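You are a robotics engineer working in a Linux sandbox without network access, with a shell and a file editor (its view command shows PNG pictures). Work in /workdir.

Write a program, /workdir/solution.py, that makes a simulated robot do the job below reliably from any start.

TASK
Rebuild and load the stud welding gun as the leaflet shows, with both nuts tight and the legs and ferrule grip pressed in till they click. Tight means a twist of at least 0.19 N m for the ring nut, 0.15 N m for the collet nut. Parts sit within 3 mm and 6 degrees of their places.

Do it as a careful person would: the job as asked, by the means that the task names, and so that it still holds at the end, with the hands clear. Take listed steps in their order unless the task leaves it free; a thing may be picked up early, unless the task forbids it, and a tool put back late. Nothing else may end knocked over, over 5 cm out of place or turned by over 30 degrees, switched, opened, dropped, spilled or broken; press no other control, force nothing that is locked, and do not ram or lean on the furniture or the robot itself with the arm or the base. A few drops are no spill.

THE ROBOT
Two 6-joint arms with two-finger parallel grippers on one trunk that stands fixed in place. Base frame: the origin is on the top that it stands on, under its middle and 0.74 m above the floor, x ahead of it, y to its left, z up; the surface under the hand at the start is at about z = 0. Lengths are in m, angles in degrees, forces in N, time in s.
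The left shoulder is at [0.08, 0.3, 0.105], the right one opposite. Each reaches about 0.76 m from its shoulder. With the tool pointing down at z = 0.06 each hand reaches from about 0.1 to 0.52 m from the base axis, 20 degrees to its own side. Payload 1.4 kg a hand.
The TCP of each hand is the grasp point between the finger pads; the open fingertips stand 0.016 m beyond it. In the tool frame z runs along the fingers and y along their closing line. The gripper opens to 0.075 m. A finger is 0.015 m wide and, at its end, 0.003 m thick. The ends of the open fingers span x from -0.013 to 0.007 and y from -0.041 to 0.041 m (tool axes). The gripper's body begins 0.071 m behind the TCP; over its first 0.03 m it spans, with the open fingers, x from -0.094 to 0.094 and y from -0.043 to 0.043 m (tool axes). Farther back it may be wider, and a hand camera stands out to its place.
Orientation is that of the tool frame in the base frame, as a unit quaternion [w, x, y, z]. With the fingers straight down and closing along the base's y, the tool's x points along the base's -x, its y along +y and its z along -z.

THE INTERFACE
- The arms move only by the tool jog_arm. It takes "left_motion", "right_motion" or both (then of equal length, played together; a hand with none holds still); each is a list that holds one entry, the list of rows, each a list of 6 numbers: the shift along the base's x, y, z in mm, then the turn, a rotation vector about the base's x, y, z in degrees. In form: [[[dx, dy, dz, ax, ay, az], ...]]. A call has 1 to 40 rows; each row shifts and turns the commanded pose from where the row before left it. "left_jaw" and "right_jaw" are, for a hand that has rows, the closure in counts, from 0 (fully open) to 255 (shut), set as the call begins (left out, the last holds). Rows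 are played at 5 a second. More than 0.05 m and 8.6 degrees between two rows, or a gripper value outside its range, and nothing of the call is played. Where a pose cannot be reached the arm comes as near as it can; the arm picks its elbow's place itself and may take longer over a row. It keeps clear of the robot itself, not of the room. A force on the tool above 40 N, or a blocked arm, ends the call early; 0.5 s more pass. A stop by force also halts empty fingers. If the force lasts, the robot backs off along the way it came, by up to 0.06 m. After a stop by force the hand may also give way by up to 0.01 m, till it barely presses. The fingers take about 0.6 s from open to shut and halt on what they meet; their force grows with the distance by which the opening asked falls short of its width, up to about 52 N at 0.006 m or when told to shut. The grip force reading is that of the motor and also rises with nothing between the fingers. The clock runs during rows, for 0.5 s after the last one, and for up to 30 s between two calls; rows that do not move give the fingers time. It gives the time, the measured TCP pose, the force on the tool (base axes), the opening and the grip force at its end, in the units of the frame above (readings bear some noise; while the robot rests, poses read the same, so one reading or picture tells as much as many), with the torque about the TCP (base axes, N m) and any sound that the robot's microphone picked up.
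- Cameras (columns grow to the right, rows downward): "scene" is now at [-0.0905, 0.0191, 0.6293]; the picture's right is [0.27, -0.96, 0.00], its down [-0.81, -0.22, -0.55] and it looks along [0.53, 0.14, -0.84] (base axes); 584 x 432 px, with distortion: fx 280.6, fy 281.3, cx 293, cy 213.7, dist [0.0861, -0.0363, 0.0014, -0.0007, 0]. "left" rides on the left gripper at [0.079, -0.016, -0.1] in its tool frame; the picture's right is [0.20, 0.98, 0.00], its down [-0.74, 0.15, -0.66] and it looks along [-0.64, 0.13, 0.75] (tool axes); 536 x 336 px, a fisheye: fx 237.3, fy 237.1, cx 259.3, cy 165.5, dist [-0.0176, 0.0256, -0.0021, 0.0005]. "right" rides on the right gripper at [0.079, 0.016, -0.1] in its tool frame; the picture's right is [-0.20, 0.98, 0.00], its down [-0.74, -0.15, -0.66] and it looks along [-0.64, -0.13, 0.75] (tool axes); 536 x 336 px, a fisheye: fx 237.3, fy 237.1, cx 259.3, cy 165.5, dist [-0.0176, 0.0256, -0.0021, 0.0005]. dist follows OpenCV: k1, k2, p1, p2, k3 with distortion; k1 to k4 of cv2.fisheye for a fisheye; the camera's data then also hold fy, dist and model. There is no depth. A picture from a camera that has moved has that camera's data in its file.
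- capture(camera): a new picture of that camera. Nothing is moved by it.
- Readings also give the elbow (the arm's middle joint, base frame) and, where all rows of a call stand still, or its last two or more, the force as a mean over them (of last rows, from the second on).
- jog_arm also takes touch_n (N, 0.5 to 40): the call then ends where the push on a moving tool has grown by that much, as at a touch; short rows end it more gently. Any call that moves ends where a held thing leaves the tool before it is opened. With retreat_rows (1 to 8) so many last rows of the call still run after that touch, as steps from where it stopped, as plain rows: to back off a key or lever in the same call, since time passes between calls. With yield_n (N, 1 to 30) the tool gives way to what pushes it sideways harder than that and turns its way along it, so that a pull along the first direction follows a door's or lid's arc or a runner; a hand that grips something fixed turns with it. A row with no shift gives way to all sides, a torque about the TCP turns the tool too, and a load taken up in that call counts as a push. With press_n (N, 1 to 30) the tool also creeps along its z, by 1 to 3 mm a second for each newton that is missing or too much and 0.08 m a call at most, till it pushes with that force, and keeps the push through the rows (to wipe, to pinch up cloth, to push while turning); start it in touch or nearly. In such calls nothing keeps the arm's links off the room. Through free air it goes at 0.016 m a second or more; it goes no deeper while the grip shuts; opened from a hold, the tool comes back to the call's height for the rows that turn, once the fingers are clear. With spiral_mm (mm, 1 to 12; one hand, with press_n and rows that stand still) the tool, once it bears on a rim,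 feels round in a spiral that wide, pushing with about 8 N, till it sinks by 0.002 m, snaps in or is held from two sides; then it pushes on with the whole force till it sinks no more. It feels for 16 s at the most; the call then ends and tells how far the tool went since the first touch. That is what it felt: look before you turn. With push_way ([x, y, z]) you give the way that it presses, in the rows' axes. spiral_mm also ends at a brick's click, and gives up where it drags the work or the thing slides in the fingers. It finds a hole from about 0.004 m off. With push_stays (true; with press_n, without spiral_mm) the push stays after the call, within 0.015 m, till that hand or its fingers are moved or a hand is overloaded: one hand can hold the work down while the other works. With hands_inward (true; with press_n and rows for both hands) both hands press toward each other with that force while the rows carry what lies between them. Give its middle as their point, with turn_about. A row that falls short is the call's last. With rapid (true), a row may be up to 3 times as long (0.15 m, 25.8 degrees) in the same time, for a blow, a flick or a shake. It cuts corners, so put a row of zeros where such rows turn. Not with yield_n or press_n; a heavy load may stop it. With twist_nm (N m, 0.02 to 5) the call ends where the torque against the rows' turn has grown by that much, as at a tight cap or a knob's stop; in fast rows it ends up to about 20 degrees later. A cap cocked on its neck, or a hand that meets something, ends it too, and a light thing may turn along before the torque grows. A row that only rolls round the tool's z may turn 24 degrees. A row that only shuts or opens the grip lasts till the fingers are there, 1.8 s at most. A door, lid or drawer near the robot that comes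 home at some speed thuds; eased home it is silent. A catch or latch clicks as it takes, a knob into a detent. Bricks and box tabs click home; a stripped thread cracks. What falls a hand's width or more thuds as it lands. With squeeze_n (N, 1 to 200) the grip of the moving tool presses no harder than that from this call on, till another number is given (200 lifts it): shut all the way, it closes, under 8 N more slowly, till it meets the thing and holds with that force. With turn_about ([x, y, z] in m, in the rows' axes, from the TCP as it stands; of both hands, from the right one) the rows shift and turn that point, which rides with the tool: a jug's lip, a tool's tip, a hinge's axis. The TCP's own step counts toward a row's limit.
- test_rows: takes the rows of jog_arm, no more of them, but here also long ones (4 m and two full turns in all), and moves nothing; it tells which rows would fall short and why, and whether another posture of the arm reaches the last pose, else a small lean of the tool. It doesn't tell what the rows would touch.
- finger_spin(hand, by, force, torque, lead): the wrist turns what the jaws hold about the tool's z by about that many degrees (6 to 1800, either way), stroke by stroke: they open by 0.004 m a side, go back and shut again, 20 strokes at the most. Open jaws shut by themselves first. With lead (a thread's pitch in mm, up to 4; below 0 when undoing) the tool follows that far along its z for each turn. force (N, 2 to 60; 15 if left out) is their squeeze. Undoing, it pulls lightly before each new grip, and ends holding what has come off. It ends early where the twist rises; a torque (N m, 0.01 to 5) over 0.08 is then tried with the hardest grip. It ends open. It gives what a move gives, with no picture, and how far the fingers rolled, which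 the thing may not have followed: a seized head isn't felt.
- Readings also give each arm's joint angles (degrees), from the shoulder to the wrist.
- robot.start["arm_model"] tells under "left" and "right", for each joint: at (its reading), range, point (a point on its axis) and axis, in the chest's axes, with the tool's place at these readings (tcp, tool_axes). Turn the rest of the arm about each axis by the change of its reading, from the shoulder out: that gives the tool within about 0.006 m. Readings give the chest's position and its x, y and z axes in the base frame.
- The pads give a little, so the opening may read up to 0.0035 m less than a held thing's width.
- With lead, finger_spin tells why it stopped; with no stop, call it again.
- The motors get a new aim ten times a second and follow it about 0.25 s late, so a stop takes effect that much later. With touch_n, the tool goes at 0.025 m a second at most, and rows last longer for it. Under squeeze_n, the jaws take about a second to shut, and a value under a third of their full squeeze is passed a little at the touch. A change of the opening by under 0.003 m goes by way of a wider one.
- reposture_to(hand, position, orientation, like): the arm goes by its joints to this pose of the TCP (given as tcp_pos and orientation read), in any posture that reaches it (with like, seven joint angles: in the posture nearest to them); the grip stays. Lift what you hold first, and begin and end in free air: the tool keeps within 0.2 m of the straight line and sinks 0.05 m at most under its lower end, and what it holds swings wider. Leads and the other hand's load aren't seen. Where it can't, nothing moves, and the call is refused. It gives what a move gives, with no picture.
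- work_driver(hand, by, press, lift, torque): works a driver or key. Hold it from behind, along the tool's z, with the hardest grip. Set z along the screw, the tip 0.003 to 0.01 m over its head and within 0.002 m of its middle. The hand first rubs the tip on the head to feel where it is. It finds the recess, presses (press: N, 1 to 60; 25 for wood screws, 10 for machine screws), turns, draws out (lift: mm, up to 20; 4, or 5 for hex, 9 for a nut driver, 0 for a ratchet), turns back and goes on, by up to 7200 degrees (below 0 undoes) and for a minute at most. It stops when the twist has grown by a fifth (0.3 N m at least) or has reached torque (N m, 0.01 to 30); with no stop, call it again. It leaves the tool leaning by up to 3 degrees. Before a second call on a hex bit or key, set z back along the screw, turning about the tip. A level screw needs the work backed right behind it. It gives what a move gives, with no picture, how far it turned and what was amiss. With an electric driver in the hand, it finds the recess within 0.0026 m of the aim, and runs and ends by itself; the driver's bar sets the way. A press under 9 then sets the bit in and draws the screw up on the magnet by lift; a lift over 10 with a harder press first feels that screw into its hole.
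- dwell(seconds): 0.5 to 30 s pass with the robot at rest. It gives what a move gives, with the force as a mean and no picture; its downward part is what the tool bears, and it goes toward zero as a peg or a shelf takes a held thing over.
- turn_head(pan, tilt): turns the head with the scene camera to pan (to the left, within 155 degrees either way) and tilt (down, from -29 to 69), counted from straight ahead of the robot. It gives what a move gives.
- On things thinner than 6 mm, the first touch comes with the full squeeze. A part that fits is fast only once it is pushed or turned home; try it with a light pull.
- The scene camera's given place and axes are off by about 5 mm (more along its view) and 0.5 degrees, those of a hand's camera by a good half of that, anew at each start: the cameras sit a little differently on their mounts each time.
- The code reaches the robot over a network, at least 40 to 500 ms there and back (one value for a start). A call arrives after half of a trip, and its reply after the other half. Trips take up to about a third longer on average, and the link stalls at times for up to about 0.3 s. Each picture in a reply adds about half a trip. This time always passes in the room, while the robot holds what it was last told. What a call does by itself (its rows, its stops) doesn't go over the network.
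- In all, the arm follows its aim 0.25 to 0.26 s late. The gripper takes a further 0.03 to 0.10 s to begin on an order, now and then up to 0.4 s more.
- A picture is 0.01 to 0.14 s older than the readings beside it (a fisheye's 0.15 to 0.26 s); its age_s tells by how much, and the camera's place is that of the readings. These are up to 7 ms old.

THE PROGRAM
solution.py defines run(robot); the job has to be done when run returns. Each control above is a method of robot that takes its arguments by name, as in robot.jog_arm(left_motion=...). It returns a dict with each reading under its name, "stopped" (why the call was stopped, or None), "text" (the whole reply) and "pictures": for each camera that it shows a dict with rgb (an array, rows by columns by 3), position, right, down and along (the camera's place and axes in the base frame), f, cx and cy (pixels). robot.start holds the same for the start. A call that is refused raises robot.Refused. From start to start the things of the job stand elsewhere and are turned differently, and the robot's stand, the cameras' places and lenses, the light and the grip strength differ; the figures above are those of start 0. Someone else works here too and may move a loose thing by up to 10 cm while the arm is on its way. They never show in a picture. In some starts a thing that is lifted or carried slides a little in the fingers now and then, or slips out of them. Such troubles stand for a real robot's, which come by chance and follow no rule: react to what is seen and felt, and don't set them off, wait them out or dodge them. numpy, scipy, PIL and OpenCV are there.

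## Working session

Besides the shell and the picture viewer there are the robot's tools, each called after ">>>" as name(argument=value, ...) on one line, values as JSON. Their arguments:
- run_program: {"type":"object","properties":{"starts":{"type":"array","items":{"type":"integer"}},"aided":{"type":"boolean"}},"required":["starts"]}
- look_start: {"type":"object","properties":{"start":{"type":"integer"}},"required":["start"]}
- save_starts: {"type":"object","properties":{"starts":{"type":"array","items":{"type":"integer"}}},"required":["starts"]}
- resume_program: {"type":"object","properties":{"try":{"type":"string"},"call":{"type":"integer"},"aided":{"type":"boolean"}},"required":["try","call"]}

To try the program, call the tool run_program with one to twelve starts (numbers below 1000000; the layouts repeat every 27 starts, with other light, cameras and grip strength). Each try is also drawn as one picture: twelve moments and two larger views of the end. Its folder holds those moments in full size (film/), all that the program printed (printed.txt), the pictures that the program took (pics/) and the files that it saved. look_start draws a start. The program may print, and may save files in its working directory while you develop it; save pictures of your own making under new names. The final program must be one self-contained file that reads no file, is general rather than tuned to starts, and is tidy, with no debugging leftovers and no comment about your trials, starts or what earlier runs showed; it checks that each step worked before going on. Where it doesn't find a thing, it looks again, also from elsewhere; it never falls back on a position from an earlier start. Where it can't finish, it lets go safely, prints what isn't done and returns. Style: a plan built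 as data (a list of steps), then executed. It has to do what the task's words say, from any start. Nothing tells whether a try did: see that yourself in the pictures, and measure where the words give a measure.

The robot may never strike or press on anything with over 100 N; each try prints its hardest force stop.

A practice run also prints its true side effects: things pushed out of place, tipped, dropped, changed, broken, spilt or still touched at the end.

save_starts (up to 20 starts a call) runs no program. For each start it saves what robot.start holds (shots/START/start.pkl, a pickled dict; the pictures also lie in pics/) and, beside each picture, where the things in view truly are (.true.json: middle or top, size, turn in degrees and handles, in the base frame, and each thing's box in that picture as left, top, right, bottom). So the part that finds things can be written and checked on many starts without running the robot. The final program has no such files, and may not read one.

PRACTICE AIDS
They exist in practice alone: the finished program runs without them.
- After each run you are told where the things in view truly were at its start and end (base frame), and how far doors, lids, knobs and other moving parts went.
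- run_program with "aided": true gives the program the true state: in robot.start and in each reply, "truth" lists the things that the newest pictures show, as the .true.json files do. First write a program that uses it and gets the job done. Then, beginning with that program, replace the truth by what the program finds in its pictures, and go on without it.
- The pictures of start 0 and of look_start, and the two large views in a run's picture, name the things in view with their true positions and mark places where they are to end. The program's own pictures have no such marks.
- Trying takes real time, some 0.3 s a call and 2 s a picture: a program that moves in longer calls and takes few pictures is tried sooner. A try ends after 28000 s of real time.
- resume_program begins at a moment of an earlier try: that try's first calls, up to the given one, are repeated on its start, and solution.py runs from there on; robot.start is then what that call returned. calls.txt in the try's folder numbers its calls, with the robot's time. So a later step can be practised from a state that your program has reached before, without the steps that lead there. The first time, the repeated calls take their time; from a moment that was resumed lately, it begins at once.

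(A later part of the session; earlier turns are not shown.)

View /workdir/tmp/ends.png

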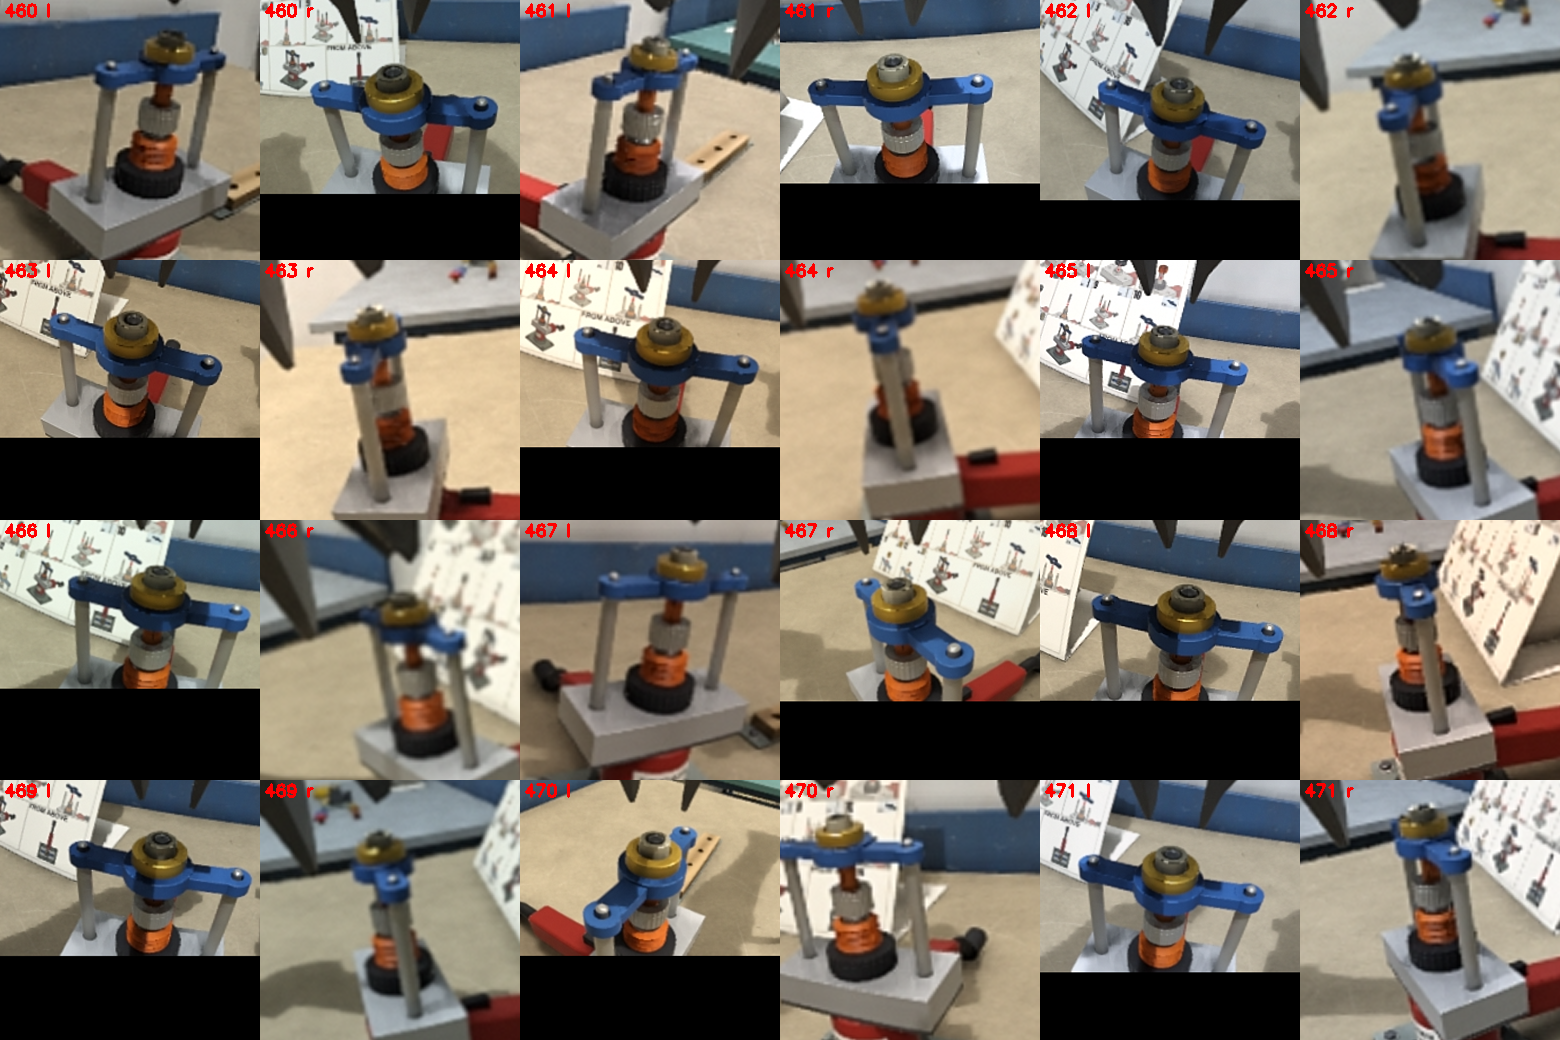

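```bash
cd /workdir && cat > tmp/stops.py <<'EOF'
import sys,glob,cv2,numpy as np
rows=[]
for item in sys.argv[1:]:
    run,n=item.split(':');F=sorted(glob.glob('runs/%s/pics/*.png'%run),key=lambda f:int(f.split('/')[-1].split('_')[0]))
    i=[k for k,f in enumerate(F) if f.split('/')[-1].startswith(n)][0];t=[]
    for f in (F[i-1],F[i],F[i+1],F[i+2]):
        im=cv2.resize(cv2.imread(f),(375,235),interpolation=cv2.INTER_AREA);cv2.putText(im,run[-3:]+' '+f.split('/')[-1][:-4],(4,16),0,.55,(0,0,255),2);t.append(im)
    rows.append(np.hstack(t))
cv2.imwrite('tmp/a.png',np.vstack(rows))
EOF
python3 tmp/stops.py 061_start462:515 061_start463:070 061_start463:132 061_start464:285 061_start464:543 061_start464:572 061_start471:251
```

```text
(no output)
```

View /workdir/tmp/a.png

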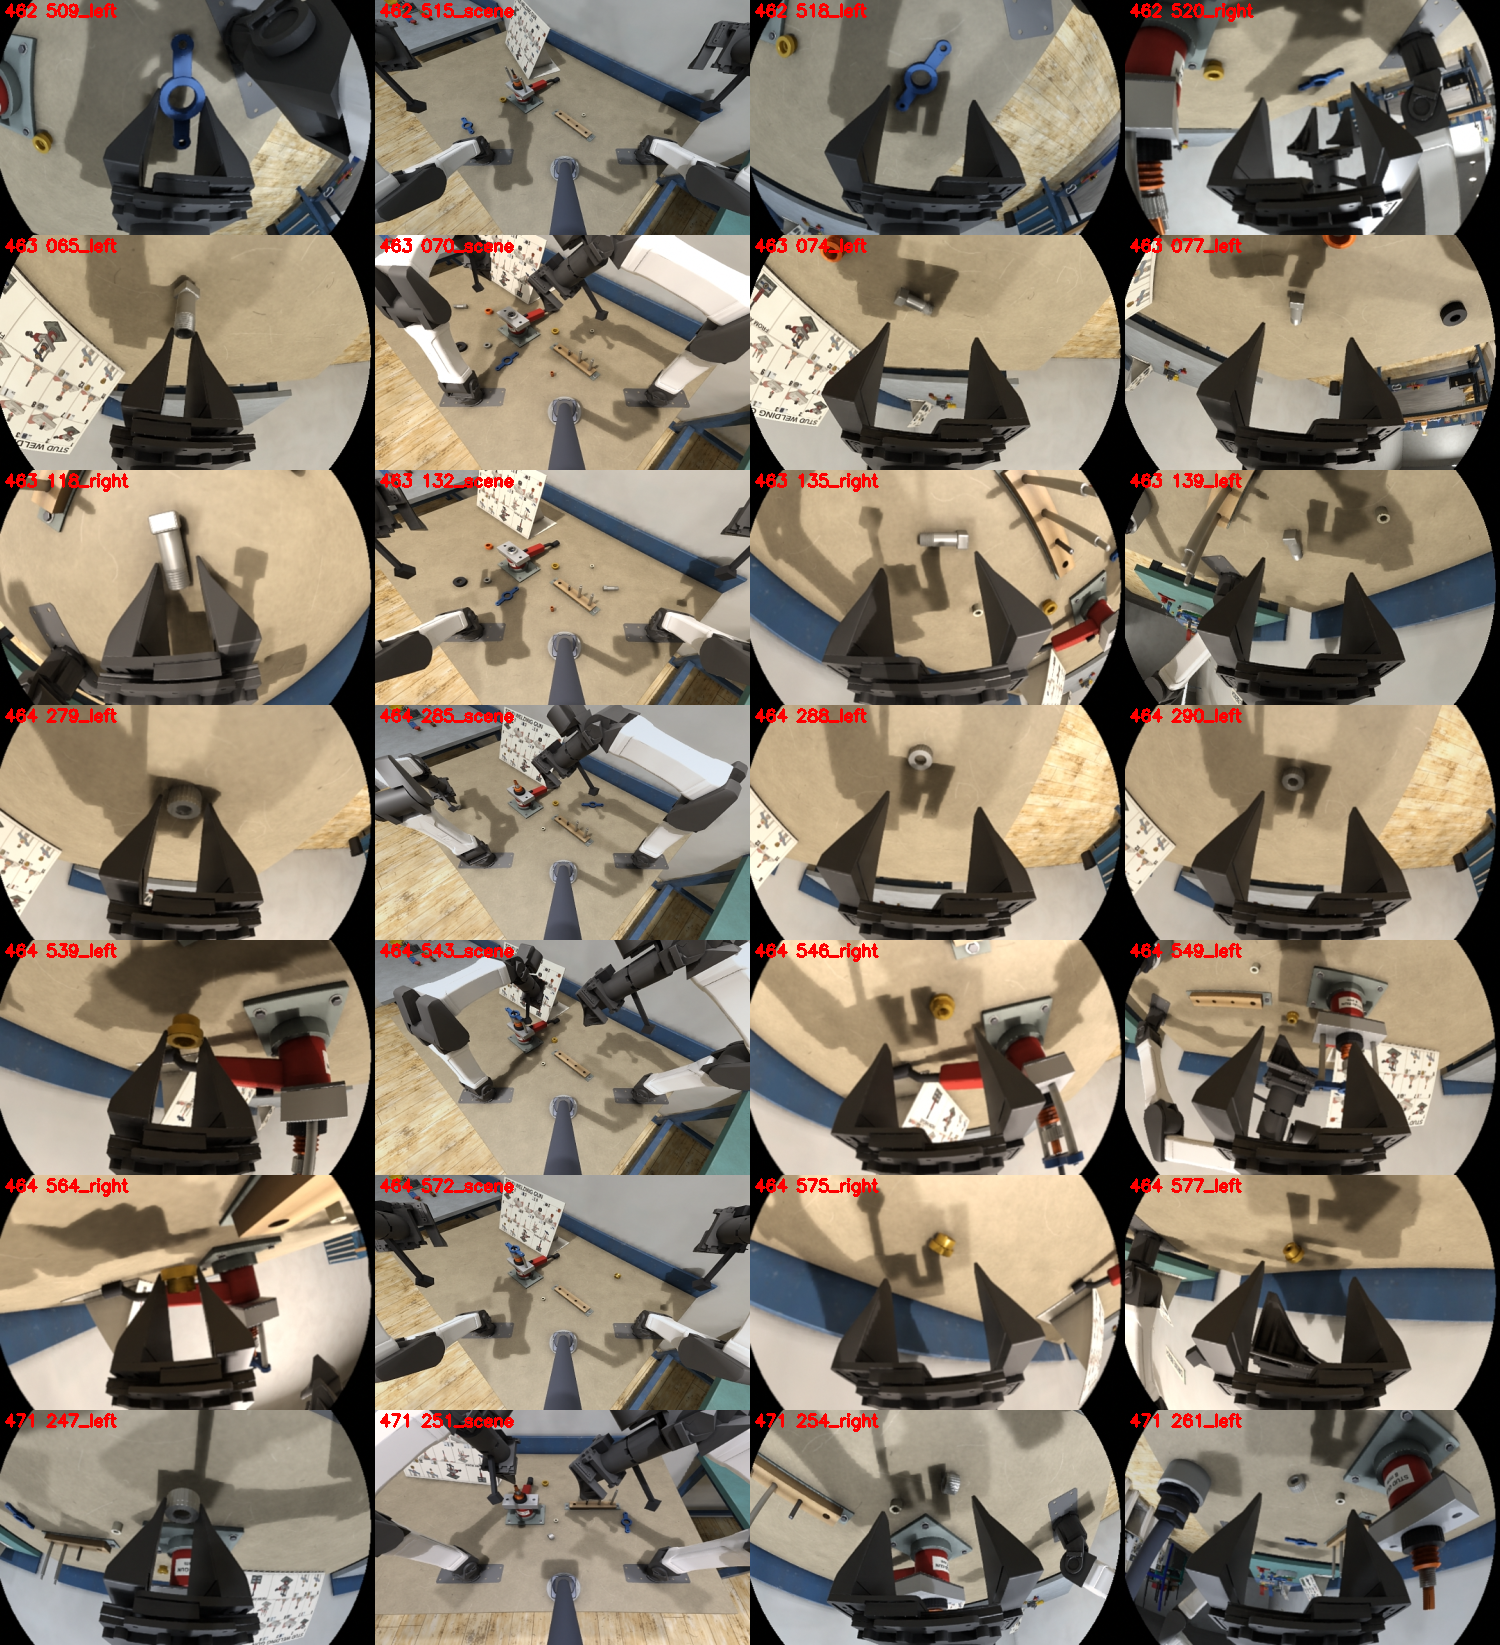

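>>> run_program(starts=[472,473,474,475,476,477,478,479])

```text
start 472: the program ran to its end; ended at 1012 s after 497 calls; force stops 0; side effects: none; picture: runs/062_start472/film.png
truly, at the start (base frame, m): plunge spring middle [0.454, 0.071, 0.011], turned -172.0 degrees; gun piston middle [0.345, 0.413, 0.029], turned 111.0 degrees; dust bellows middle [0.292, 0.355, 0.011], turned -178.0 degrees; stud collet middle [0.442, -0.024, 0.019], turned 165.0 degrees; long weld stud middle [0.38, -0.095, 0.029], turned -90.0 degrees; foot plate middle [0.247, -0.115, 0.006], turned 11.0 degrees; ceramic ferrule middle [0.296, 0.013, 0.008], turned -141.0 degrees; ring nut middle [0.403, 0.305, 0.008], turned -39.0 degrees; collet nut middle [0.178, 0.153, 0.008], turned 94.0 degrees; gun leg middle [0.38, -0.145, 0.063], turned -90.0 degrees; gun leg middle [0.38, -0.195, 0.063], turned -90.0 degrees; ferrule grip middle [0.21, 0.036, 0.01], turned 174.0 degrees; leaflet middle [0.635, 0.471, 0.133], turned -98.0 degrees
truly, at the end (base frame, m): gun piston middle [0.33, 0.15, 0.141], turned 88.0 degrees; dust bellows middle [0.33, 0.15, 0.142], turned 73.0 degrees; stud collet middle [0.33, 0.15, 0.173], turned 121.0 degrees; long weld stud middle [0.329, 0.15, 0.198], turned 0.0 degrees; foot plate middle [0.33, 0.15, 0.2], turned 90.0 degrees; ceramic ferrule middle [0.33, 0.149, 0.214], turned -132.0 degrees; ring nut middle [0.33, 0.15, 0.123], turned -30.0 degrees; collet nut middle [0.33, 0.15, 0.166], turned 136.0 degrees; gun leg middle [0.33, 0.196, 0.149], turned -48.0 degrees; gun leg middle [0.33, 0.104, 0.149], turned -70.0 degrees; ferrule grip middle [0.33, 0.15, 0.205], turned -136.0 degrees
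While fitting the collet nut: the collet nut has moved.
The gun is rebuilt and loaded.

start 473: the program ran to its end; ended at 899 s after 505 calls; force stops 0; side effects: none; picture: runs/062_start473/film.png
truly, at the start (base frame, m): plunge spring middle [0.152, 0.125, 0.011], turned 104.0 degrees; gun piston middle [0.226, 0.306, 0.029], turned -44.0 degrees; dust bellows middle [0.328, 0.258, 0.011], turned -129.0 degrees; stud collet middle [0.329, -0.117, 0.019], turned -42.0 degrees; long weld stud middle [0.38, -0.145, 0.029], turned -90.0 degrees; foot plate middle [0.232, -0.088, 0.006], turned -7.0 degrees; ceramic ferrule middle [0.185, -0.023, 0.008], turned -165.0 degrees; ring nut middle [0.24, 0.252, 0.008], turned -91.0 degrees; collet nut middle [0.232, 0.466, 0.008], turned 163.0 degrees; gun leg middle [0.38, -0.195, 0.063], turned -90.0 degrees; gun leg middle [0.38, -0.245, 0.063], turned -90.0 degrees; ferrule grip middle [0.3, -0.347, 0.01], turned -8.0 degrees; leaflet middle [0.556, 0.392, 0.133], turned -75.0 degrees
truly, at the end (base frame, m): gun piston middle [0.33, 0.1, 0.141], turned -2.0 degrees; dust bellows middle [0.33, 0.1, 0.142], turned -128.0 degrees; stud collet middle [0.33, 0.1, 0.173], turned 5.0 degrees; long weld stud middle [0.329, 0.1, 0.198], turned -10.0 degrees; foot plate middle [0.329, 0.1, 0.2], turned -90.0 degrees; ceramic ferrule middle [0.329, 0.1, 0.214], turned -83.0 degrees; ring nut middle [0.33, 0.1, 0.123], turned -131.0 degrees; collet nut middle [0.33, 0.1, 0.166], turned 20.0 degrees; gun leg middle [0.33, 0.146, 0.149], turned -50.0 degrees; gun leg middle [0.33, 0.054, 0.149], turned -40.0 degrees; ferrule grip middle [0.329, 0.1, 0.205], turned 7.0 degrees; leaflet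 middle [0.556, 0.392, 0.133], turned -75.0 degrees
While fitting the plunge spring: the plunge spring has moved.
While fitting the plunge spring: the plunge spring is not where it was.
The gun is rebuilt and loaded.

start 474: the program ran to its end; ended at 1001 s after 504 calls; force stops 0; side effects: none; picture: runs/062_start474/film.png
truly, at the start (base frame, m): plunge spring middle [0.372, 0.219, 0.011], turned 147.0 degrees; dust bellows middle [0.153, 0.509, 0.011], turned -17.0 degrees; stud collet middle [0.258, 0.001, 0.019], turned 27.0 degrees; long weld stud middle [0.33, -0.095, 0.029], turned -90.0 degrees; foot plate middle [0.43, 0.054, 0.006], turned -96.0 degrees; ceramic ferrule middle [0.255, -0.178, 0.008], turned 121.0 degrees; ring nut middle [0.306, 0.377, 0.008], turned -177.0 degrees; collet nut middle [0.299, 0.561, 0.008], turned 63.0 degrees; gun leg middle [0.33, -0.145, 0.063], turned -90.0 degrees; gun leg middle [0.33, -0.195, 0.063], turned -90.0 degrees; ferrule grip middle [0.191, 0.251, 0.01], turned -69.0 degrees; leaflet middle [0.566, 0.453, 0.133], turned -78.0 degrees
truly, at the end (base frame, m): gun piston middle [0.28, 0.15, 0.141], turned 179.0 degrees; dust bellows middle [0.28, 0.15, 0.142], turned -172.0 degrees; stud collet middle [0.281, 0.15, 0.173], turned 25.0 degrees; long weld stud middle [0.281, 0.149, 0.198], turned -70.0 degrees; foot plate middle [0.28, 0.151, 0.2], turned -90.0 degrees; ceramic ferrule middle [0.28, 0.15, 0.214], turned 142.0 degrees; ring nut middle [0.28, 0.15, 0.123], turned 83.0 degrees; collet nut middle [0.28, 0.15, 0.166], turned 2.0 degrees; gun leg middle [0.28, 0.196, 0.149], turned -49.0 degrees; gun leg middle [0.28, 0.104, 0.149], turned -50.0 degrees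; ferrule grip middle [0.28, 0.151, 0.205], turned 172.0 degrees; leaflet middle [0.566, 0.453, 0.133], turned -78.0 degrees
The gun is rebuilt and loaded.

start 475: the program ran to its end; ended at 975 s after 516 calls; force stops 0; side effects: none; picture: runs/062_start475/film.png
truly, at the start (base frame, m): plunge spring middle [0.228, 0.234, 0.011], turned 93.0 degrees; gun piston middle [0.068, -0.144, 0.029], turned -18.0 degrees; dust bellows middle [0.365, -0.066, 0.011], turned 15.0 degrees; stud collet middle [0.343, -0.248, 0.019], turned -88.0 degrees; long weld stud middle [0.33, -0.395, 0.029], turned -90.0 degrees; foot plate middle [0.06, -0.472, 0.006], turned 49.0 degrees; ceramic ferrule middle [0.124, -0.224, 0.008], turned 75.0 degrees; ring nut middle [0.292, -0.008, 0.008], turned -87.0 degrees; collet nut middle [0.156, -0.146, 0.008], turned 90.0 degrees; gun leg middle [0.33, -0.445, 0.063], turned -90.0 degrees; gun leg middle [0.33, -0.495, 0.063], turned -90.0 degrees; ferrule grip middle [0.392, -0.553, 0.01], turned -39.0 degrees; leaflet middle [0.518, 0.097, 0.133], turned -91.0 degrees
truly, at the end (base frame, m): gun piston middle [0.28, -0.15, 0.141], turned 0.0 degrees; dust bellows middle [0.28, -0.15, 0.142], turned 13.0 degrees; stud collet middle [0.28, -0.151, 0.173], turned -138.0 degrees; long weld stud middle [0.279, -0.151, 0.198], turned -10.0 degrees; foot plate middle [0.28, -0.151, 0.2], turned -90.0 degrees; ceramic ferrule middle [0.28, -0.151, 0.214], turned -177.0 degrees; ring nut middle [0.28, -0.15, 0.123], turned -87.0 degrees; collet nut middle [0.28, -0.15, 0.166], turned 39.0 degrees; gun leg middle [0.28, -0.104, 0.149], turned -20.0 degrees; gun leg middle [0.28, -0.196, 0.149],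 turned -55.0 degrees; ferrule grip middle [0.28, -0.151, 0.205], turned 39.0 degrees
While fitting the foot plate: the right arm was stopped.
The gun is rebuilt and loaded.

start 476: the program ran to its end; ended at 1073 s after 543 calls; force stops 0; side effects: none; picture: runs/062_start476/film.png
truly, at the start (base frame, m): plunge spring middle [0.264, -0.254, 0.011], turned -23.0 degrees; gun piston middle [0.334, 0.286, 0.029], turned 37.0 degrees; dust bellows middle [0.483, 0.258, 0.011], turned 175.0 degrees; stud collet middle [0.425, -0.144, 0.019], turned -163.0 degrees; long weld stud middle [0.38, -0.245, 0.029], turned -90.0 degrees; foot plate middle [0.199, 0.111, 0.006], turned -89.0 degrees; ceramic ferrule middle [0.362, -0.429, 0.008], turned -3.0 degrees; ring nut middle [0.378, 0.181, 0.008], turned -95.0 degrees; collet nut middle [0.427, 0.072, 0.008], turned 145.0 degrees; gun leg middle [0.38, -0.295, 0.063], turned -90.0 degrees; gun leg middle [0.38, -0.345, 0.063], turned -90.0 degrees; ferrule grip middle [0.541, -0.08, 0.01], turned -90.0 degrees; leaflet middle [0.634, 0.306, 0.133], turned -86.0 degrees
truly, at the end (base frame, m): gun piston middle [0.33, 0.0, 0.141], turned -1.0 degrees; dust bellows middle [0.33, 0.0, 0.142], turned 96.0 degrees; stud collet middle [0.33, 0.0, 0.173], turned -167.0 degrees; foot plate middle [0.33, 0.0, 0.2], turned -90.0 degrees; ceramic ferrule middle [0.33, 0.0, 0.214], turned 38.0 degrees; ring nut middle [0.33, 0.0, 0.123], turned -94.0 degrees; collet nut middle [0.33, 0.0, 0.166], turned -170.0 degrees; gun leg middle [0.33, 0.046, 0.149], turned -30.0 degrees; gun leg middle [0.33, -0.046, 0.149], turned -38.0 degrees; ferrule grip middle [0.33, 0.0, 0.205], turned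 19.0 degrees
While fitting the dust bellows: the dust bellows is not where it was.
The gun is rebuilt and loaded.

start 477: the program ran to its end; ended at 970 s after 504 calls; force stops 0; side effects: none; picture: runs/062_start477/film.png
truly, at the start (base frame, m): plunge spring middle [0.265, 0.478, 0.011], turned 43.0 degrees; gun piston middle [0.185, 0.209, 0.029], turned 174.0 degrees; dust bellows middle [0.358, 0.265, 0.011], turned -19.0 degrees; stud collet middle [0.21, -0.094, 0.019], turned -148.0 degrees; long weld stud middle [0.38, -0.145, 0.029], turned -90.0 degrees; foot plate middle [0.504, -0.112, 0.006], turned -171.0 degrees; ceramic ferrule middle [0.322, -0.294, 0.008], turned 94.0 degrees; ring nut middle [0.465, 0.163, 0.008], turned 64.0 degrees; collet nut middle [0.364, 0.387, 0.008], turned 168.0 degrees; gun leg middle [0.38, -0.195, 0.063], turned -90.0 degrees; gun leg middle [0.38, -0.245, 0.063], turned -90.0 degrees; ferrule grip middle [0.216, 0.08, 0.01], turned -75.0 degrees; leaflet middle [0.625, 0.375, 0.133], turned -86.0 degrees
truly, at the end (base frame, m): dust bellows middle [0.33, 0.1, 0.142], turned -19.0 degrees; stud collet middle [0.33, 0.1, 0.173], turned -89.0 degrees; foot plate middle [0.33, 0.1, 0.2], turned -90.0 degrees; ceramic ferrule middle [0.33, 0.1, 0.214], turned -178.0 degrees; ring nut middle [0.33, 0.1, 0.123], turned 128.0 degrees; collet nut middle [0.33, 0.1, 0.166], turned 97.0 degrees; gun leg middle [0.33, 0.146, 0.149], turned -60.0 degrees; gun leg middle [0.33, 0.054, 0.149], turned -60.0 degrees; ferrule grip middle [0.33, 0.1, 0.205], turned -56.0 degrees
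While fitting the plunge spring: the plunge spring has moved.
The gun is rebuilt and loaded.

start 478: the program ran to its end; ended at 1074 s after 537 calls; force stops 0; side effects: none; picture: runs/062_start478/film.png
truly, at the start (base frame, m): plunge spring middle [0.449, 0.043, 0.011], turned -155.0 degrees; gun piston middle [0.426, 0.259, 0.029], turned -36.0 degrees; dust bellows middle [0.161, 0.218, 0.011], turned -176.0 degrees; stud collet middle [0.295, -0.255, 0.019], turned 4.0 degrees; long weld stud middle [0.38, -0.145, 0.029], turned -90.0 degrees; foot plate middle [0.183, -0.092, 0.006], turned 61.0 degrees; ceramic ferrule middle [0.24, -0.313, 0.008], turned 31.0 degrees; ring nut middle [0.285, 0.269, 0.008], turned -57.0 degrees; collet nut middle [0.333, 0.4, 0.008], turned 55.0 degrees; gun leg middle [0.38, -0.195, 0.063], turned -90.0 degrees; gun leg middle [0.38, -0.245, 0.063], turned -90.0 degrees; ferrule grip middle [0.283, -0.083, 0.01], turned -143.0 degrees; leaflet middle [0.609, 0.332, 0.133], turned -99.0 degrees
truly, at the end (base frame, m): gun piston middle [0.33, 0.1, 0.141], turned -91.0 degrees; dust bellows middle [0.33, 0.1, 0.142], turned 89.0 degrees; stud collet middle [0.33, 0.1, 0.173], turned 63.0 degrees; long weld stud middle [0.33, 0.1, 0.198], turned -80.0 degrees; foot plate middle [0.33, 0.101, 0.2], turned 90.0 degrees; ceramic ferrule middle [0.331, 0.101, 0.214], turned 102.0 degrees; ring nut middle [0.33, 0.1, 0.123], turned -88.0 degrees; collet nut middle [0.33, 0.1, 0.166], turned -36.0 degrees; gun leg middle [0.33, 0.146, 0.149], turned -50.0 degrees; gun leg middle [0.33, 0.054, 0.149], turned -40.0 degrees; ferrule grip middle [0.33, 0.101, 0.205], turned -115.0 degrees
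The gun is rebuilt and loaded.

start 479: the program ran to its end; ended at 1013 s after 537 calls; force stops 0; side effects: none; picture: runs/062_start479/film.png
truly, at the start (base frame, m): plunge spring middle [0.452, 0.144, 0.011], turned 9.0 degrees; gun piston middle [0.151, 0.248, 0.029], turned 91.0 degrees; dust bellows middle [0.131, 0.432, 0.011], turned -179.0 degrees; stud collet middle [0.152, -0.125, 0.019], turned -96.0 degrees; long weld stud middle [0.38, -0.145, 0.029], turned -90.0 degrees; foot plate middle [0.31, -0.377, 0.006], turned 21.0 degrees; ceramic ferrule middle [0.421, -0.017, 0.008], turned 158.0 degrees; ring nut middle [0.232, 0.397, 0.008], turned -35.0 degrees; collet nut middle [0.34, 0.329, 0.008], turned 177.0 degrees; gun leg middle [0.38, -0.195, 0.063], turned -90.0 degrees; gun leg middle [0.38, -0.245, 0.063], turned -90.0 degrees; ferrule grip middle [0.185, -0.27, 0.01], turned -177.0 degrees; leaflet middle [0.505, 0.396, 0.133], turned -99.0 degrees
truly, at the end (base frame, m): gun piston middle [0.33, 0.1, 0.141], turned -1.0 degrees; dust bellows middle [0.33, 0.1, 0.142], turned 41.0 degrees; stud collet middle [0.33, 0.099, 0.173], turned -14.0 degrees; long weld stud middle [0.33, 0.099, 0.198], turned -10.0 degrees; foot plate middle [0.33, 0.099, 0.2], turned 90.0 degrees; ceramic ferrule middle [0.33, 0.099, 0.214], turned 180.0 degrees; ring nut middle [0.33, 0.1, 0.123], turned -115.0 degrees; collet nut middle [0.33, 0.1, 0.166], turned 96.0 degrees; gun leg middle [0.33, 0.146, 0.149], turned -60.0 degrees; gun leg middle [0.33, 0.054, 0.149], turned -61.0 degrees; ferrule grip middle [0.33, 0.099, 0.205], turned -112.0 degrees; leaflet middle [0.512, 0.398, 0.133], turned -98.0 degrees
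While fitting the ceramic ferrule: the ceramic ferrule has moved.
The gun is rebuilt and loaded.
```

>>> run_program(starts=[480,481,482,483,484,485,486])

```text
start 480: the program ran to its end; ended at 1260 s after 551 calls; force stops 0; side effects: none; picture: runs/063_start480/film.png
truly, at the start (base frame, m): plunge spring middle [0.231, -0.118, 0.011], turned -104.0 degrees; gun piston middle [0.139, 0.098, 0.029], turned 101.0 degrees; dust bellows middle [0.114, 0.169, 0.011], turned -106.0 degrees; stud collet middle [0.477, -0.272, 0.019], turned 139.0 degrees; long weld stud middle [0.442, -0.117, 0.029], turned -45.0 degrees; foot plate middle [0.304, -0.277, 0.006], turned 157.0 degrees; ceramic ferrule middle [0.341, 0.065, 0.008], turned -24.0 degrees; ring nut middle [0.208, 0.245, 0.008], turned 174.0 degrees; collet nut middle [0.076, 0.035, 0.008], turned 146.0 degrees; gun leg middle [0.477, -0.152, 0.063], turned -45.0 degrees; gun leg middle [0.513, -0.187, 0.063], turned -45.0 degrees; ferrule grip middle [0.207, -0.171, 0.01], turned 74.0 degrees; leaflet middle [0.265, 0.417, 0.133], turned -42.0 degrees
truly, at the end (base frame, m): dust bellows middle [0.234, 0.022, 0.142], turned 177.0 degrees; foot plate middle [0.233, 0.021, 0.2], turned -45.0 degrees; ceramic ferrule middle [0.233, 0.021, 0.214], turned -114.0 degrees; ring nut middle [0.233, 0.021, 0.123], turned 129.0 degrees; collet nut middle [0.234, 0.021, 0.166], turned -178.0 degrees; gun leg middle [0.201, 0.054, 0.149], turned 15.0 degrees; gun leg middle [0.266, -0.011, 0.149], turned 43.0 degrees; ferrule grip middle [0.233, 0.021, 0.205], turned 30.0 degrees; leaflet middle [0.265, 0.417, 0.133], turned -42.0 degrees
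The gun is rebuilt and loaded.

start 481: the program ran to its end; ended at 1220 s after 692 calls; force stops 0; side effects: none; picture: runs/063_start481/film.png
truly, at the start (base frame, m): plunge spring middle [0.201, 0.368, 0.011], turned -153.0 degrees; gun piston middle [0.344, 0.344, 0.029], turned 136.0 degrees; dust bellows middle [0.21, 0.175, 0.011], turned -54.0 degrees; stud collet middle [0.317, -0.297, 0.019], turned 67.0 degrees; long weld stud middle [0.38, -0.145, 0.029], turned -90.0 degrees; foot plate middle [0.125, 0.015, 0.006], turned -56.0 degrees; ceramic ferrule middle [0.199, -0.002, 0.008], turned -106.0 degrees; ring nut middle [0.486, -0.035, 0.008], turned -156.0 degrees; collet nut middle [0.283, 0.301, 0.008], turned 121.0 degrees; gun leg middle [0.38, -0.195, 0.063], turned -90.0 degrees; gun leg middle [0.38, -0.245, 0.063], turned -90.0 degrees; ferrule grip middle [0.256, -0.078, 0.01], turned -75.0 degrees; leaflet middle [0.643, 0.436, 0.133], turned -93.0 degrees
truly, at the end (base frame, m): dust bellows middle [0.33, 0.1, 0.142], turned -100.0 degrees; stud collet middle [0.33, 0.1, 0.173], turned 105.0 degrees; foot plate middle [0.33, 0.1, 0.2], turned -90.0 degrees; ceramic ferrule middle [0.33, 0.1, 0.214], turned -130.0 degrees; ring nut middle [0.33, 0.1, 0.123], turned -146.0 degrees; collet nut middle [0.33, 0.1, 0.166], turned 70.0 degrees; gun leg middle [0.33, 0.146, 0.149], turned -115.0 degrees; gun leg middle [0.33, 0.054, 0.149], turned -51.0 degrees; ferrule grip middle [0.33, 0.1, 0.205], turned -36.0 degrees
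While fitting the long weld stud: the long weld stud does not go in.
While fitting the long weld stud: the long weld stud does not go in.
The gun is rebuilt and loaded.

start 482: the program ran to its end; ended at 933 s after 507 calls; force stops 0; side effects: none; picture: runs/063_start482/film.png
truly, at the start (base frame, m): plunge spring middle [0.216, 0.12, 0.011], turned -43.0 degrees; gun piston middle [0.402, 0.468, 0.029], turned 138.0 degrees; dust bellows middle [0.263, 0.338, 0.011], turned 4.0 degrees; stud collet middle [0.292, 0.217, 0.019], turned 167.0 degrees; long weld stud middle [0.38, -0.145, 0.029], turned -90.0 degrees; foot plate middle [0.148, -0.116, 0.006], turned 113.0 degrees; ceramic ferrule middle [0.426, 0.005, 0.008], turned -157.0 degrees; ring nut middle [0.201, 0.361, 0.008], turned 81.0 degrees; collet nut middle [0.432, 0.286, 0.008], turned -43.0 degrees; gun leg middle [0.38, -0.195, 0.063], turned -90.0 degrees; gun leg middle [0.38, -0.245, 0.063], turned -90.0 degrees; ferrule grip middle [0.431, 0.141, 0.01], turned -84.0 degrees; leaflet middle [0.597, 0.431, 0.133], turned -91.0 degrees
truly, at the end (base frame, m): gun piston middle [0.33, 0.1, 0.141], turned 89.0 degrees; dust bellows middle [0.33, 0.101, 0.142], turned -35.0 degrees; stud collet middle [0.33, 0.1, 0.173], turned 166.0 degrees; long weld stud middle [0.33, 0.101, 0.198], turned -11.0 degrees; foot plate middle [0.329, 0.1, 0.2], turned 90.0 degrees; ceramic ferrule middle [0.33, 0.1, 0.214], turned 122.0 degrees; ring nut middle [0.33, 0.1, 0.123], turned 134.0 degrees; collet nut middle [0.33, 0.1, 0.166], turned -101.0 degrees; gun leg middle [0.33, 0.146, 0.149], turned -54.0 degrees; gun leg middle [0.33, 0.054, 0.149], turned -60.0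 degrees; ferrule grip middle [0.329, 0.1, 0.205], turned -16.0 degrees
While fitting the dust bellows: the dust bellows has moved.
The gun is rebuilt and loaded.

start 483: the program ran to its end; ended at 1015 s after 579 calls; force stops 0; side effects: none; picture: runs/063_start483/film.png
truly, at the start (base frame, m): plunge spring middle [0.163, 0.465, 0.011], turned -82.0 degrees; gun piston middle [0.101, 0.092, 0.029], turned -24.0 degrees; dust bellows middle [0.299, 0.228, 0.011], turned 101.0 degrees; stud collet middle [0.196, 0.084, 0.019], turned -172.0 degrees; long weld stud middle [0.33, -0.145, 0.029], turned -90.0 degrees; foot plate middle [0.306, -0.033, 0.006], turned 33.0 degrees; ceramic ferrule middle [0.333, -0.319, 0.008], turned 156.0 degrees; ring nut middle [0.211, 0.305, 0.008], turned -150.0 degrees; collet nut middle [0.43, 0.133, 0.008], turned -179.0 degrees; gun leg middle [0.33, -0.195, 0.063], turned -90.0 degrees; gun leg middle [0.33, -0.245, 0.063], turned -90.0 degrees; ferrule grip middle [0.225, -0.158, 0.01], turned -114.0 degrees; leaflet middle [0.56, 0.383, 0.133], turned -95.0 degrees
truly, at the end (base frame, m): gun piston middle [0.28, 0.1, 0.141], turned -1.0 degrees; dust bellows middle [0.28, 0.1, 0.142], turned 92.0 degrees; stud collet middle [0.28, 0.1, 0.173], turned 130.0 degrees; foot plate middle [0.279, 0.1, 0.2], turned 90.0 degrees; ceramic ferrule middle [0.279, 0.1, 0.214], turned -96.0 degrees; ring nut middle [0.28, 0.1, 0.123], turned -91.0 degrees; collet nut middle [0.28, 0.1, 0.166], turned -169.0 degrees; gun leg middle [0.28, 0.146, 0.149], turned -121.0 degrees; gun leg middle [0.28, 0.054, 0.149], turned -13.0 degrees; ferrule grip middle [0.279, 0.1, 0.205], turned -34.0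 degrees; leaflet middle [0.56, 0.383, 0.133], turned -95.0 degrees
The gun is rebuilt and loaded.

start 484: the program ran to its end; ended at 1331 s after 629 calls; force stops 0; side effects: none; picture: runs/063_start484/film.png
truly, at the start (base frame, m): plunge spring middle [0.178, 0.034, 0.011], turned -83.0 degrees; gun piston middle [0.331, 0.173, 0.029], turned 167.0 degrees; dust bellows middle [0.339, 0.432, 0.011], turned -79.0 degrees; stud collet middle [0.42, -0.212, 0.019], turned 170.0 degrees; long weld stud middle [0.33, -0.195, 0.029], turned -90.0 degrees; foot plate middle [0.185, -0.226, 0.006], turned -39.0 degrees; ceramic ferrule middle [0.004, -0.188, 0.008], turned -159.0 degrees; ring nut middle [0.393, 0.088, 0.008], turned 114.0 degrees; collet nut middle [0.279, 0.237, 0.008], turned 22.0 degrees; gun leg middle [0.33, -0.245, 0.063], turned -90.0 degrees; gun leg middle [0.33, -0.295, 0.063], turned -90.0 degrees; ferrule grip middle [0.403, -0.016, 0.01], turned 1.0 degrees; leaflet middle [0.483, 0.388, 0.133], turned -91.0 degrees
truly, at the end (base frame, m): gun piston middle [0.28, 0.05, 0.141], turned 180.0 degrees; dust bellows middle [0.28, 0.05, 0.142], turned 163.0 degrees; stud collet middle [0.28, 0.05, 0.173], turned -162.0 degrees; foot plate middle [0.28, 0.05, 0.2], turned -90.0 degrees; ceramic ferrule middle [0.28, 0.05, 0.214], turned 156.0 degrees; ring nut middle [0.28, 0.05, 0.123], turned 29.0 degrees; collet nut middle [0.28, 0.05, 0.166], turned -19.0 degrees; gun leg middle [0.28, 0.096, 0.149], turned -130.0 degrees; gun leg middle [0.28, 0.004, 0.149], turned -30.0 degrees; ferrule grip middle [0.28, 0.05, 0.205], turned -60.0 degrees; leaflet middle [0.483, 0.388, 0.133], turned -91.0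 degrees
While fitting the ring nut: the ring nut is not where it was.
While fitting the ring nut: the ring nut does not go in.
The gun is rebuilt and loaded.

start 485: the program ran to its end; ended at 871 s after 489 calls; force stops 0; side effects: none; picture: runs/063_start485/film.png
truly, at the start (base frame, m): plunge spring middle [0.181, 0.065, 0.011], turned 152.0 degrees; gun piston middle [0.238, 0.173, 0.029], turned 44.0 degrees; dust bellows middle [0.416, -0.004, 0.011], turned -46.0 degrees; stud collet middle [0.385, -0.286, 0.019], turned -150.0 degrees; long weld stud middle [0.33, -0.195, 0.029], turned -90.0 degrees; foot plate middle [0.229, -0.136, 0.006], turned -169.0 degrees; ceramic ferrule middle [0.434, -0.281, 0.008], turned -108.0 degrees; ring nut middle [0.398, 0.24, 0.008], turned 140.0 degrees; collet nut middle [0.131, 0.108, 0.008], turned -40.0 degrees; gun leg middle [0.33, -0.245, 0.063], turned -90.0 degrees; gun leg middle [0.33, -0.295, 0.063], turned -90.0 degrees; ferrule grip middle [0.142, -0.016, 0.01], turned -170.0 degrees; leaflet middle [0.584, 0.326, 0.133], turned -97.0 degrees
truly, at the end (base frame, m): gun piston middle [0.28, 0.05, 0.141], turned 0.0 degrees; dust bellows middle [0.28, 0.05, 0.142], turned -91.0 degrees; stud collet middle [0.281, 0.05, 0.173], turned 134.0 degrees; foot plate middle [0.279, 0.05, 0.2], turned -90.0 degrees; ceramic ferrule middle [0.28, 0.05, 0.214], turned -118.0 degrees; ring nut middle [0.28, 0.05, 0.123], turned 140.0 degrees; collet nut middle [0.28, 0.05, 0.166], turned 70.0 degrees; gun leg middle [0.28, 0.096, 0.149], turned -60.0 degrees; gun leg middle [0.28, 0.004, 0.149], turned -28.0 degrees; ferrule grip middle [0.279, 0.05, 0.205], turned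 104.0 degrees; leaflet middle [0.584, 0.326, 0.133], turned -97.0 degrees
While fitting the dust bellows: the right arm cannot reach that far.
The gun is rebuilt and loaded.

start 486: the program ran to its end; ended at 924 s after 488 calls; force stops 0; side effects: none; picture: runs/063_start486/film.png
truly, at the start (base frame, m): plunge spring middle [0.274, 0.303, 0.011], turned -62.0 degrees; gun piston middle [0.202, 0.465, 0.029], turned -114.0 degrees; dust bellows middle [0.445, 0.298, 0.011], turned -103.0 degrees; stud collet middle [0.171, 0.168, 0.019], turned 14.0 degrees; long weld stud middle [0.33, -0.095, 0.029], turned -90.0 degrees; foot plate middle [0.358, 0.032, 0.006], turned 22.0 degrees; ceramic ferrule middle [0.177, -0.135, 0.008], turned -148.0 degrees; ring nut middle [0.316, 0.484, 0.008], turned -40.0 degrees; collet nut middle [0.417, 0.228, 0.008], turned -96.0 degrees; gun leg middle [0.33, -0.145, 0.063], turned -90.0 degrees; gun leg middle [0.33, -0.195, 0.063], turned -90.0 degrees; ferrule grip middle [0.41, -0.078, 0.01], turned -79.0 degrees; leaflet middle [0.587, 0.433, 0.133], turned -87.0 degrees
truly, at the end (base frame, m): gun piston middle [0.28, 0.15, 0.141], turned 178.0 degrees; dust bellows middle [0.28, 0.15, 0.142], turned -174.0 degrees; stud collet middle [0.28, 0.15, 0.173], turned 113.0 degrees; long weld stud middle [0.28, 0.15, 0.198], turned -41.0 degrees; foot plate middle [0.279, 0.15, 0.2], turned -90.0 degrees; ceramic ferrule middle [0.28, 0.15, 0.214], turned -127.0 degrees; ring nut middle [0.28, 0.15, 0.123], turned -147.0 degrees; collet nut middle [0.28, 0.15, 0.166], turned -128.0 degrees; gun leg middle [0.28, 0.196, 0.149], turned -60.0 degrees; gun leg middle [0.28, 0.104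, 0.149], turned -70.0 degrees; ferrule grip middle [0.279, 0.15, 0.205], turned -90.0 degrees; leaflet middle [0.587, 0.433, 0.133], turned -87.0 degrees
While fitting the plunge spring: the plunge spring is not where it was.
While fitting the long weld stud: the ferrule grip has moved.
The gun is rebuilt and loaded.
```

```bash
cd /workdir && md5sum solution.py tmp/solution_final2.py && wc -l solution.py && python3 tmp/endsheet2.py 062 063 && ls runs/062_start475/pics | grep scene.png; cat tmp/stops.py; grep -n -i "stopp" runs/062_start475/printed.txt
```

```text
fbede0f4200161a45cfea7d6b387e6db  solution.py
fbede0f4200161a45cfea7d6b387e6db  tmp/solution_final2.py
2850 solution.py
000_scene.png
005_scene.png
022_scene.png
458_scene.png
import sys,glob,cv2,numpy as np
rows=[]
for item in sys.argv[1:]:
    run,n=item.split(':');F=sorted(glob.glob('runs/%s/pics/*.png'%run),key=lambda f:int(f.split('/')[-1].split('_')[0]))
    i=[k for k,f in enumerate(F) if f.split('/')[-1].startswith(n)][0];t=[]
    for f in (F[i-1],F[i],F[i+1],F[i+2]):
        im=cv2.resize(cv2.imread(f),(375,235),interpolation=cv2.INTER_AREA);cv2.putText(im,run[-3:]+' '+f.split('/')[-1][:-4],(4,16),0,.55,(0,0,255),2);t.append(im)
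    rows.append(np.hstack(t))
cv2.imwrite('tmp/a.png',np.vstack(rows))
1:While fitting the foot plate: the right arm was stopped.
```

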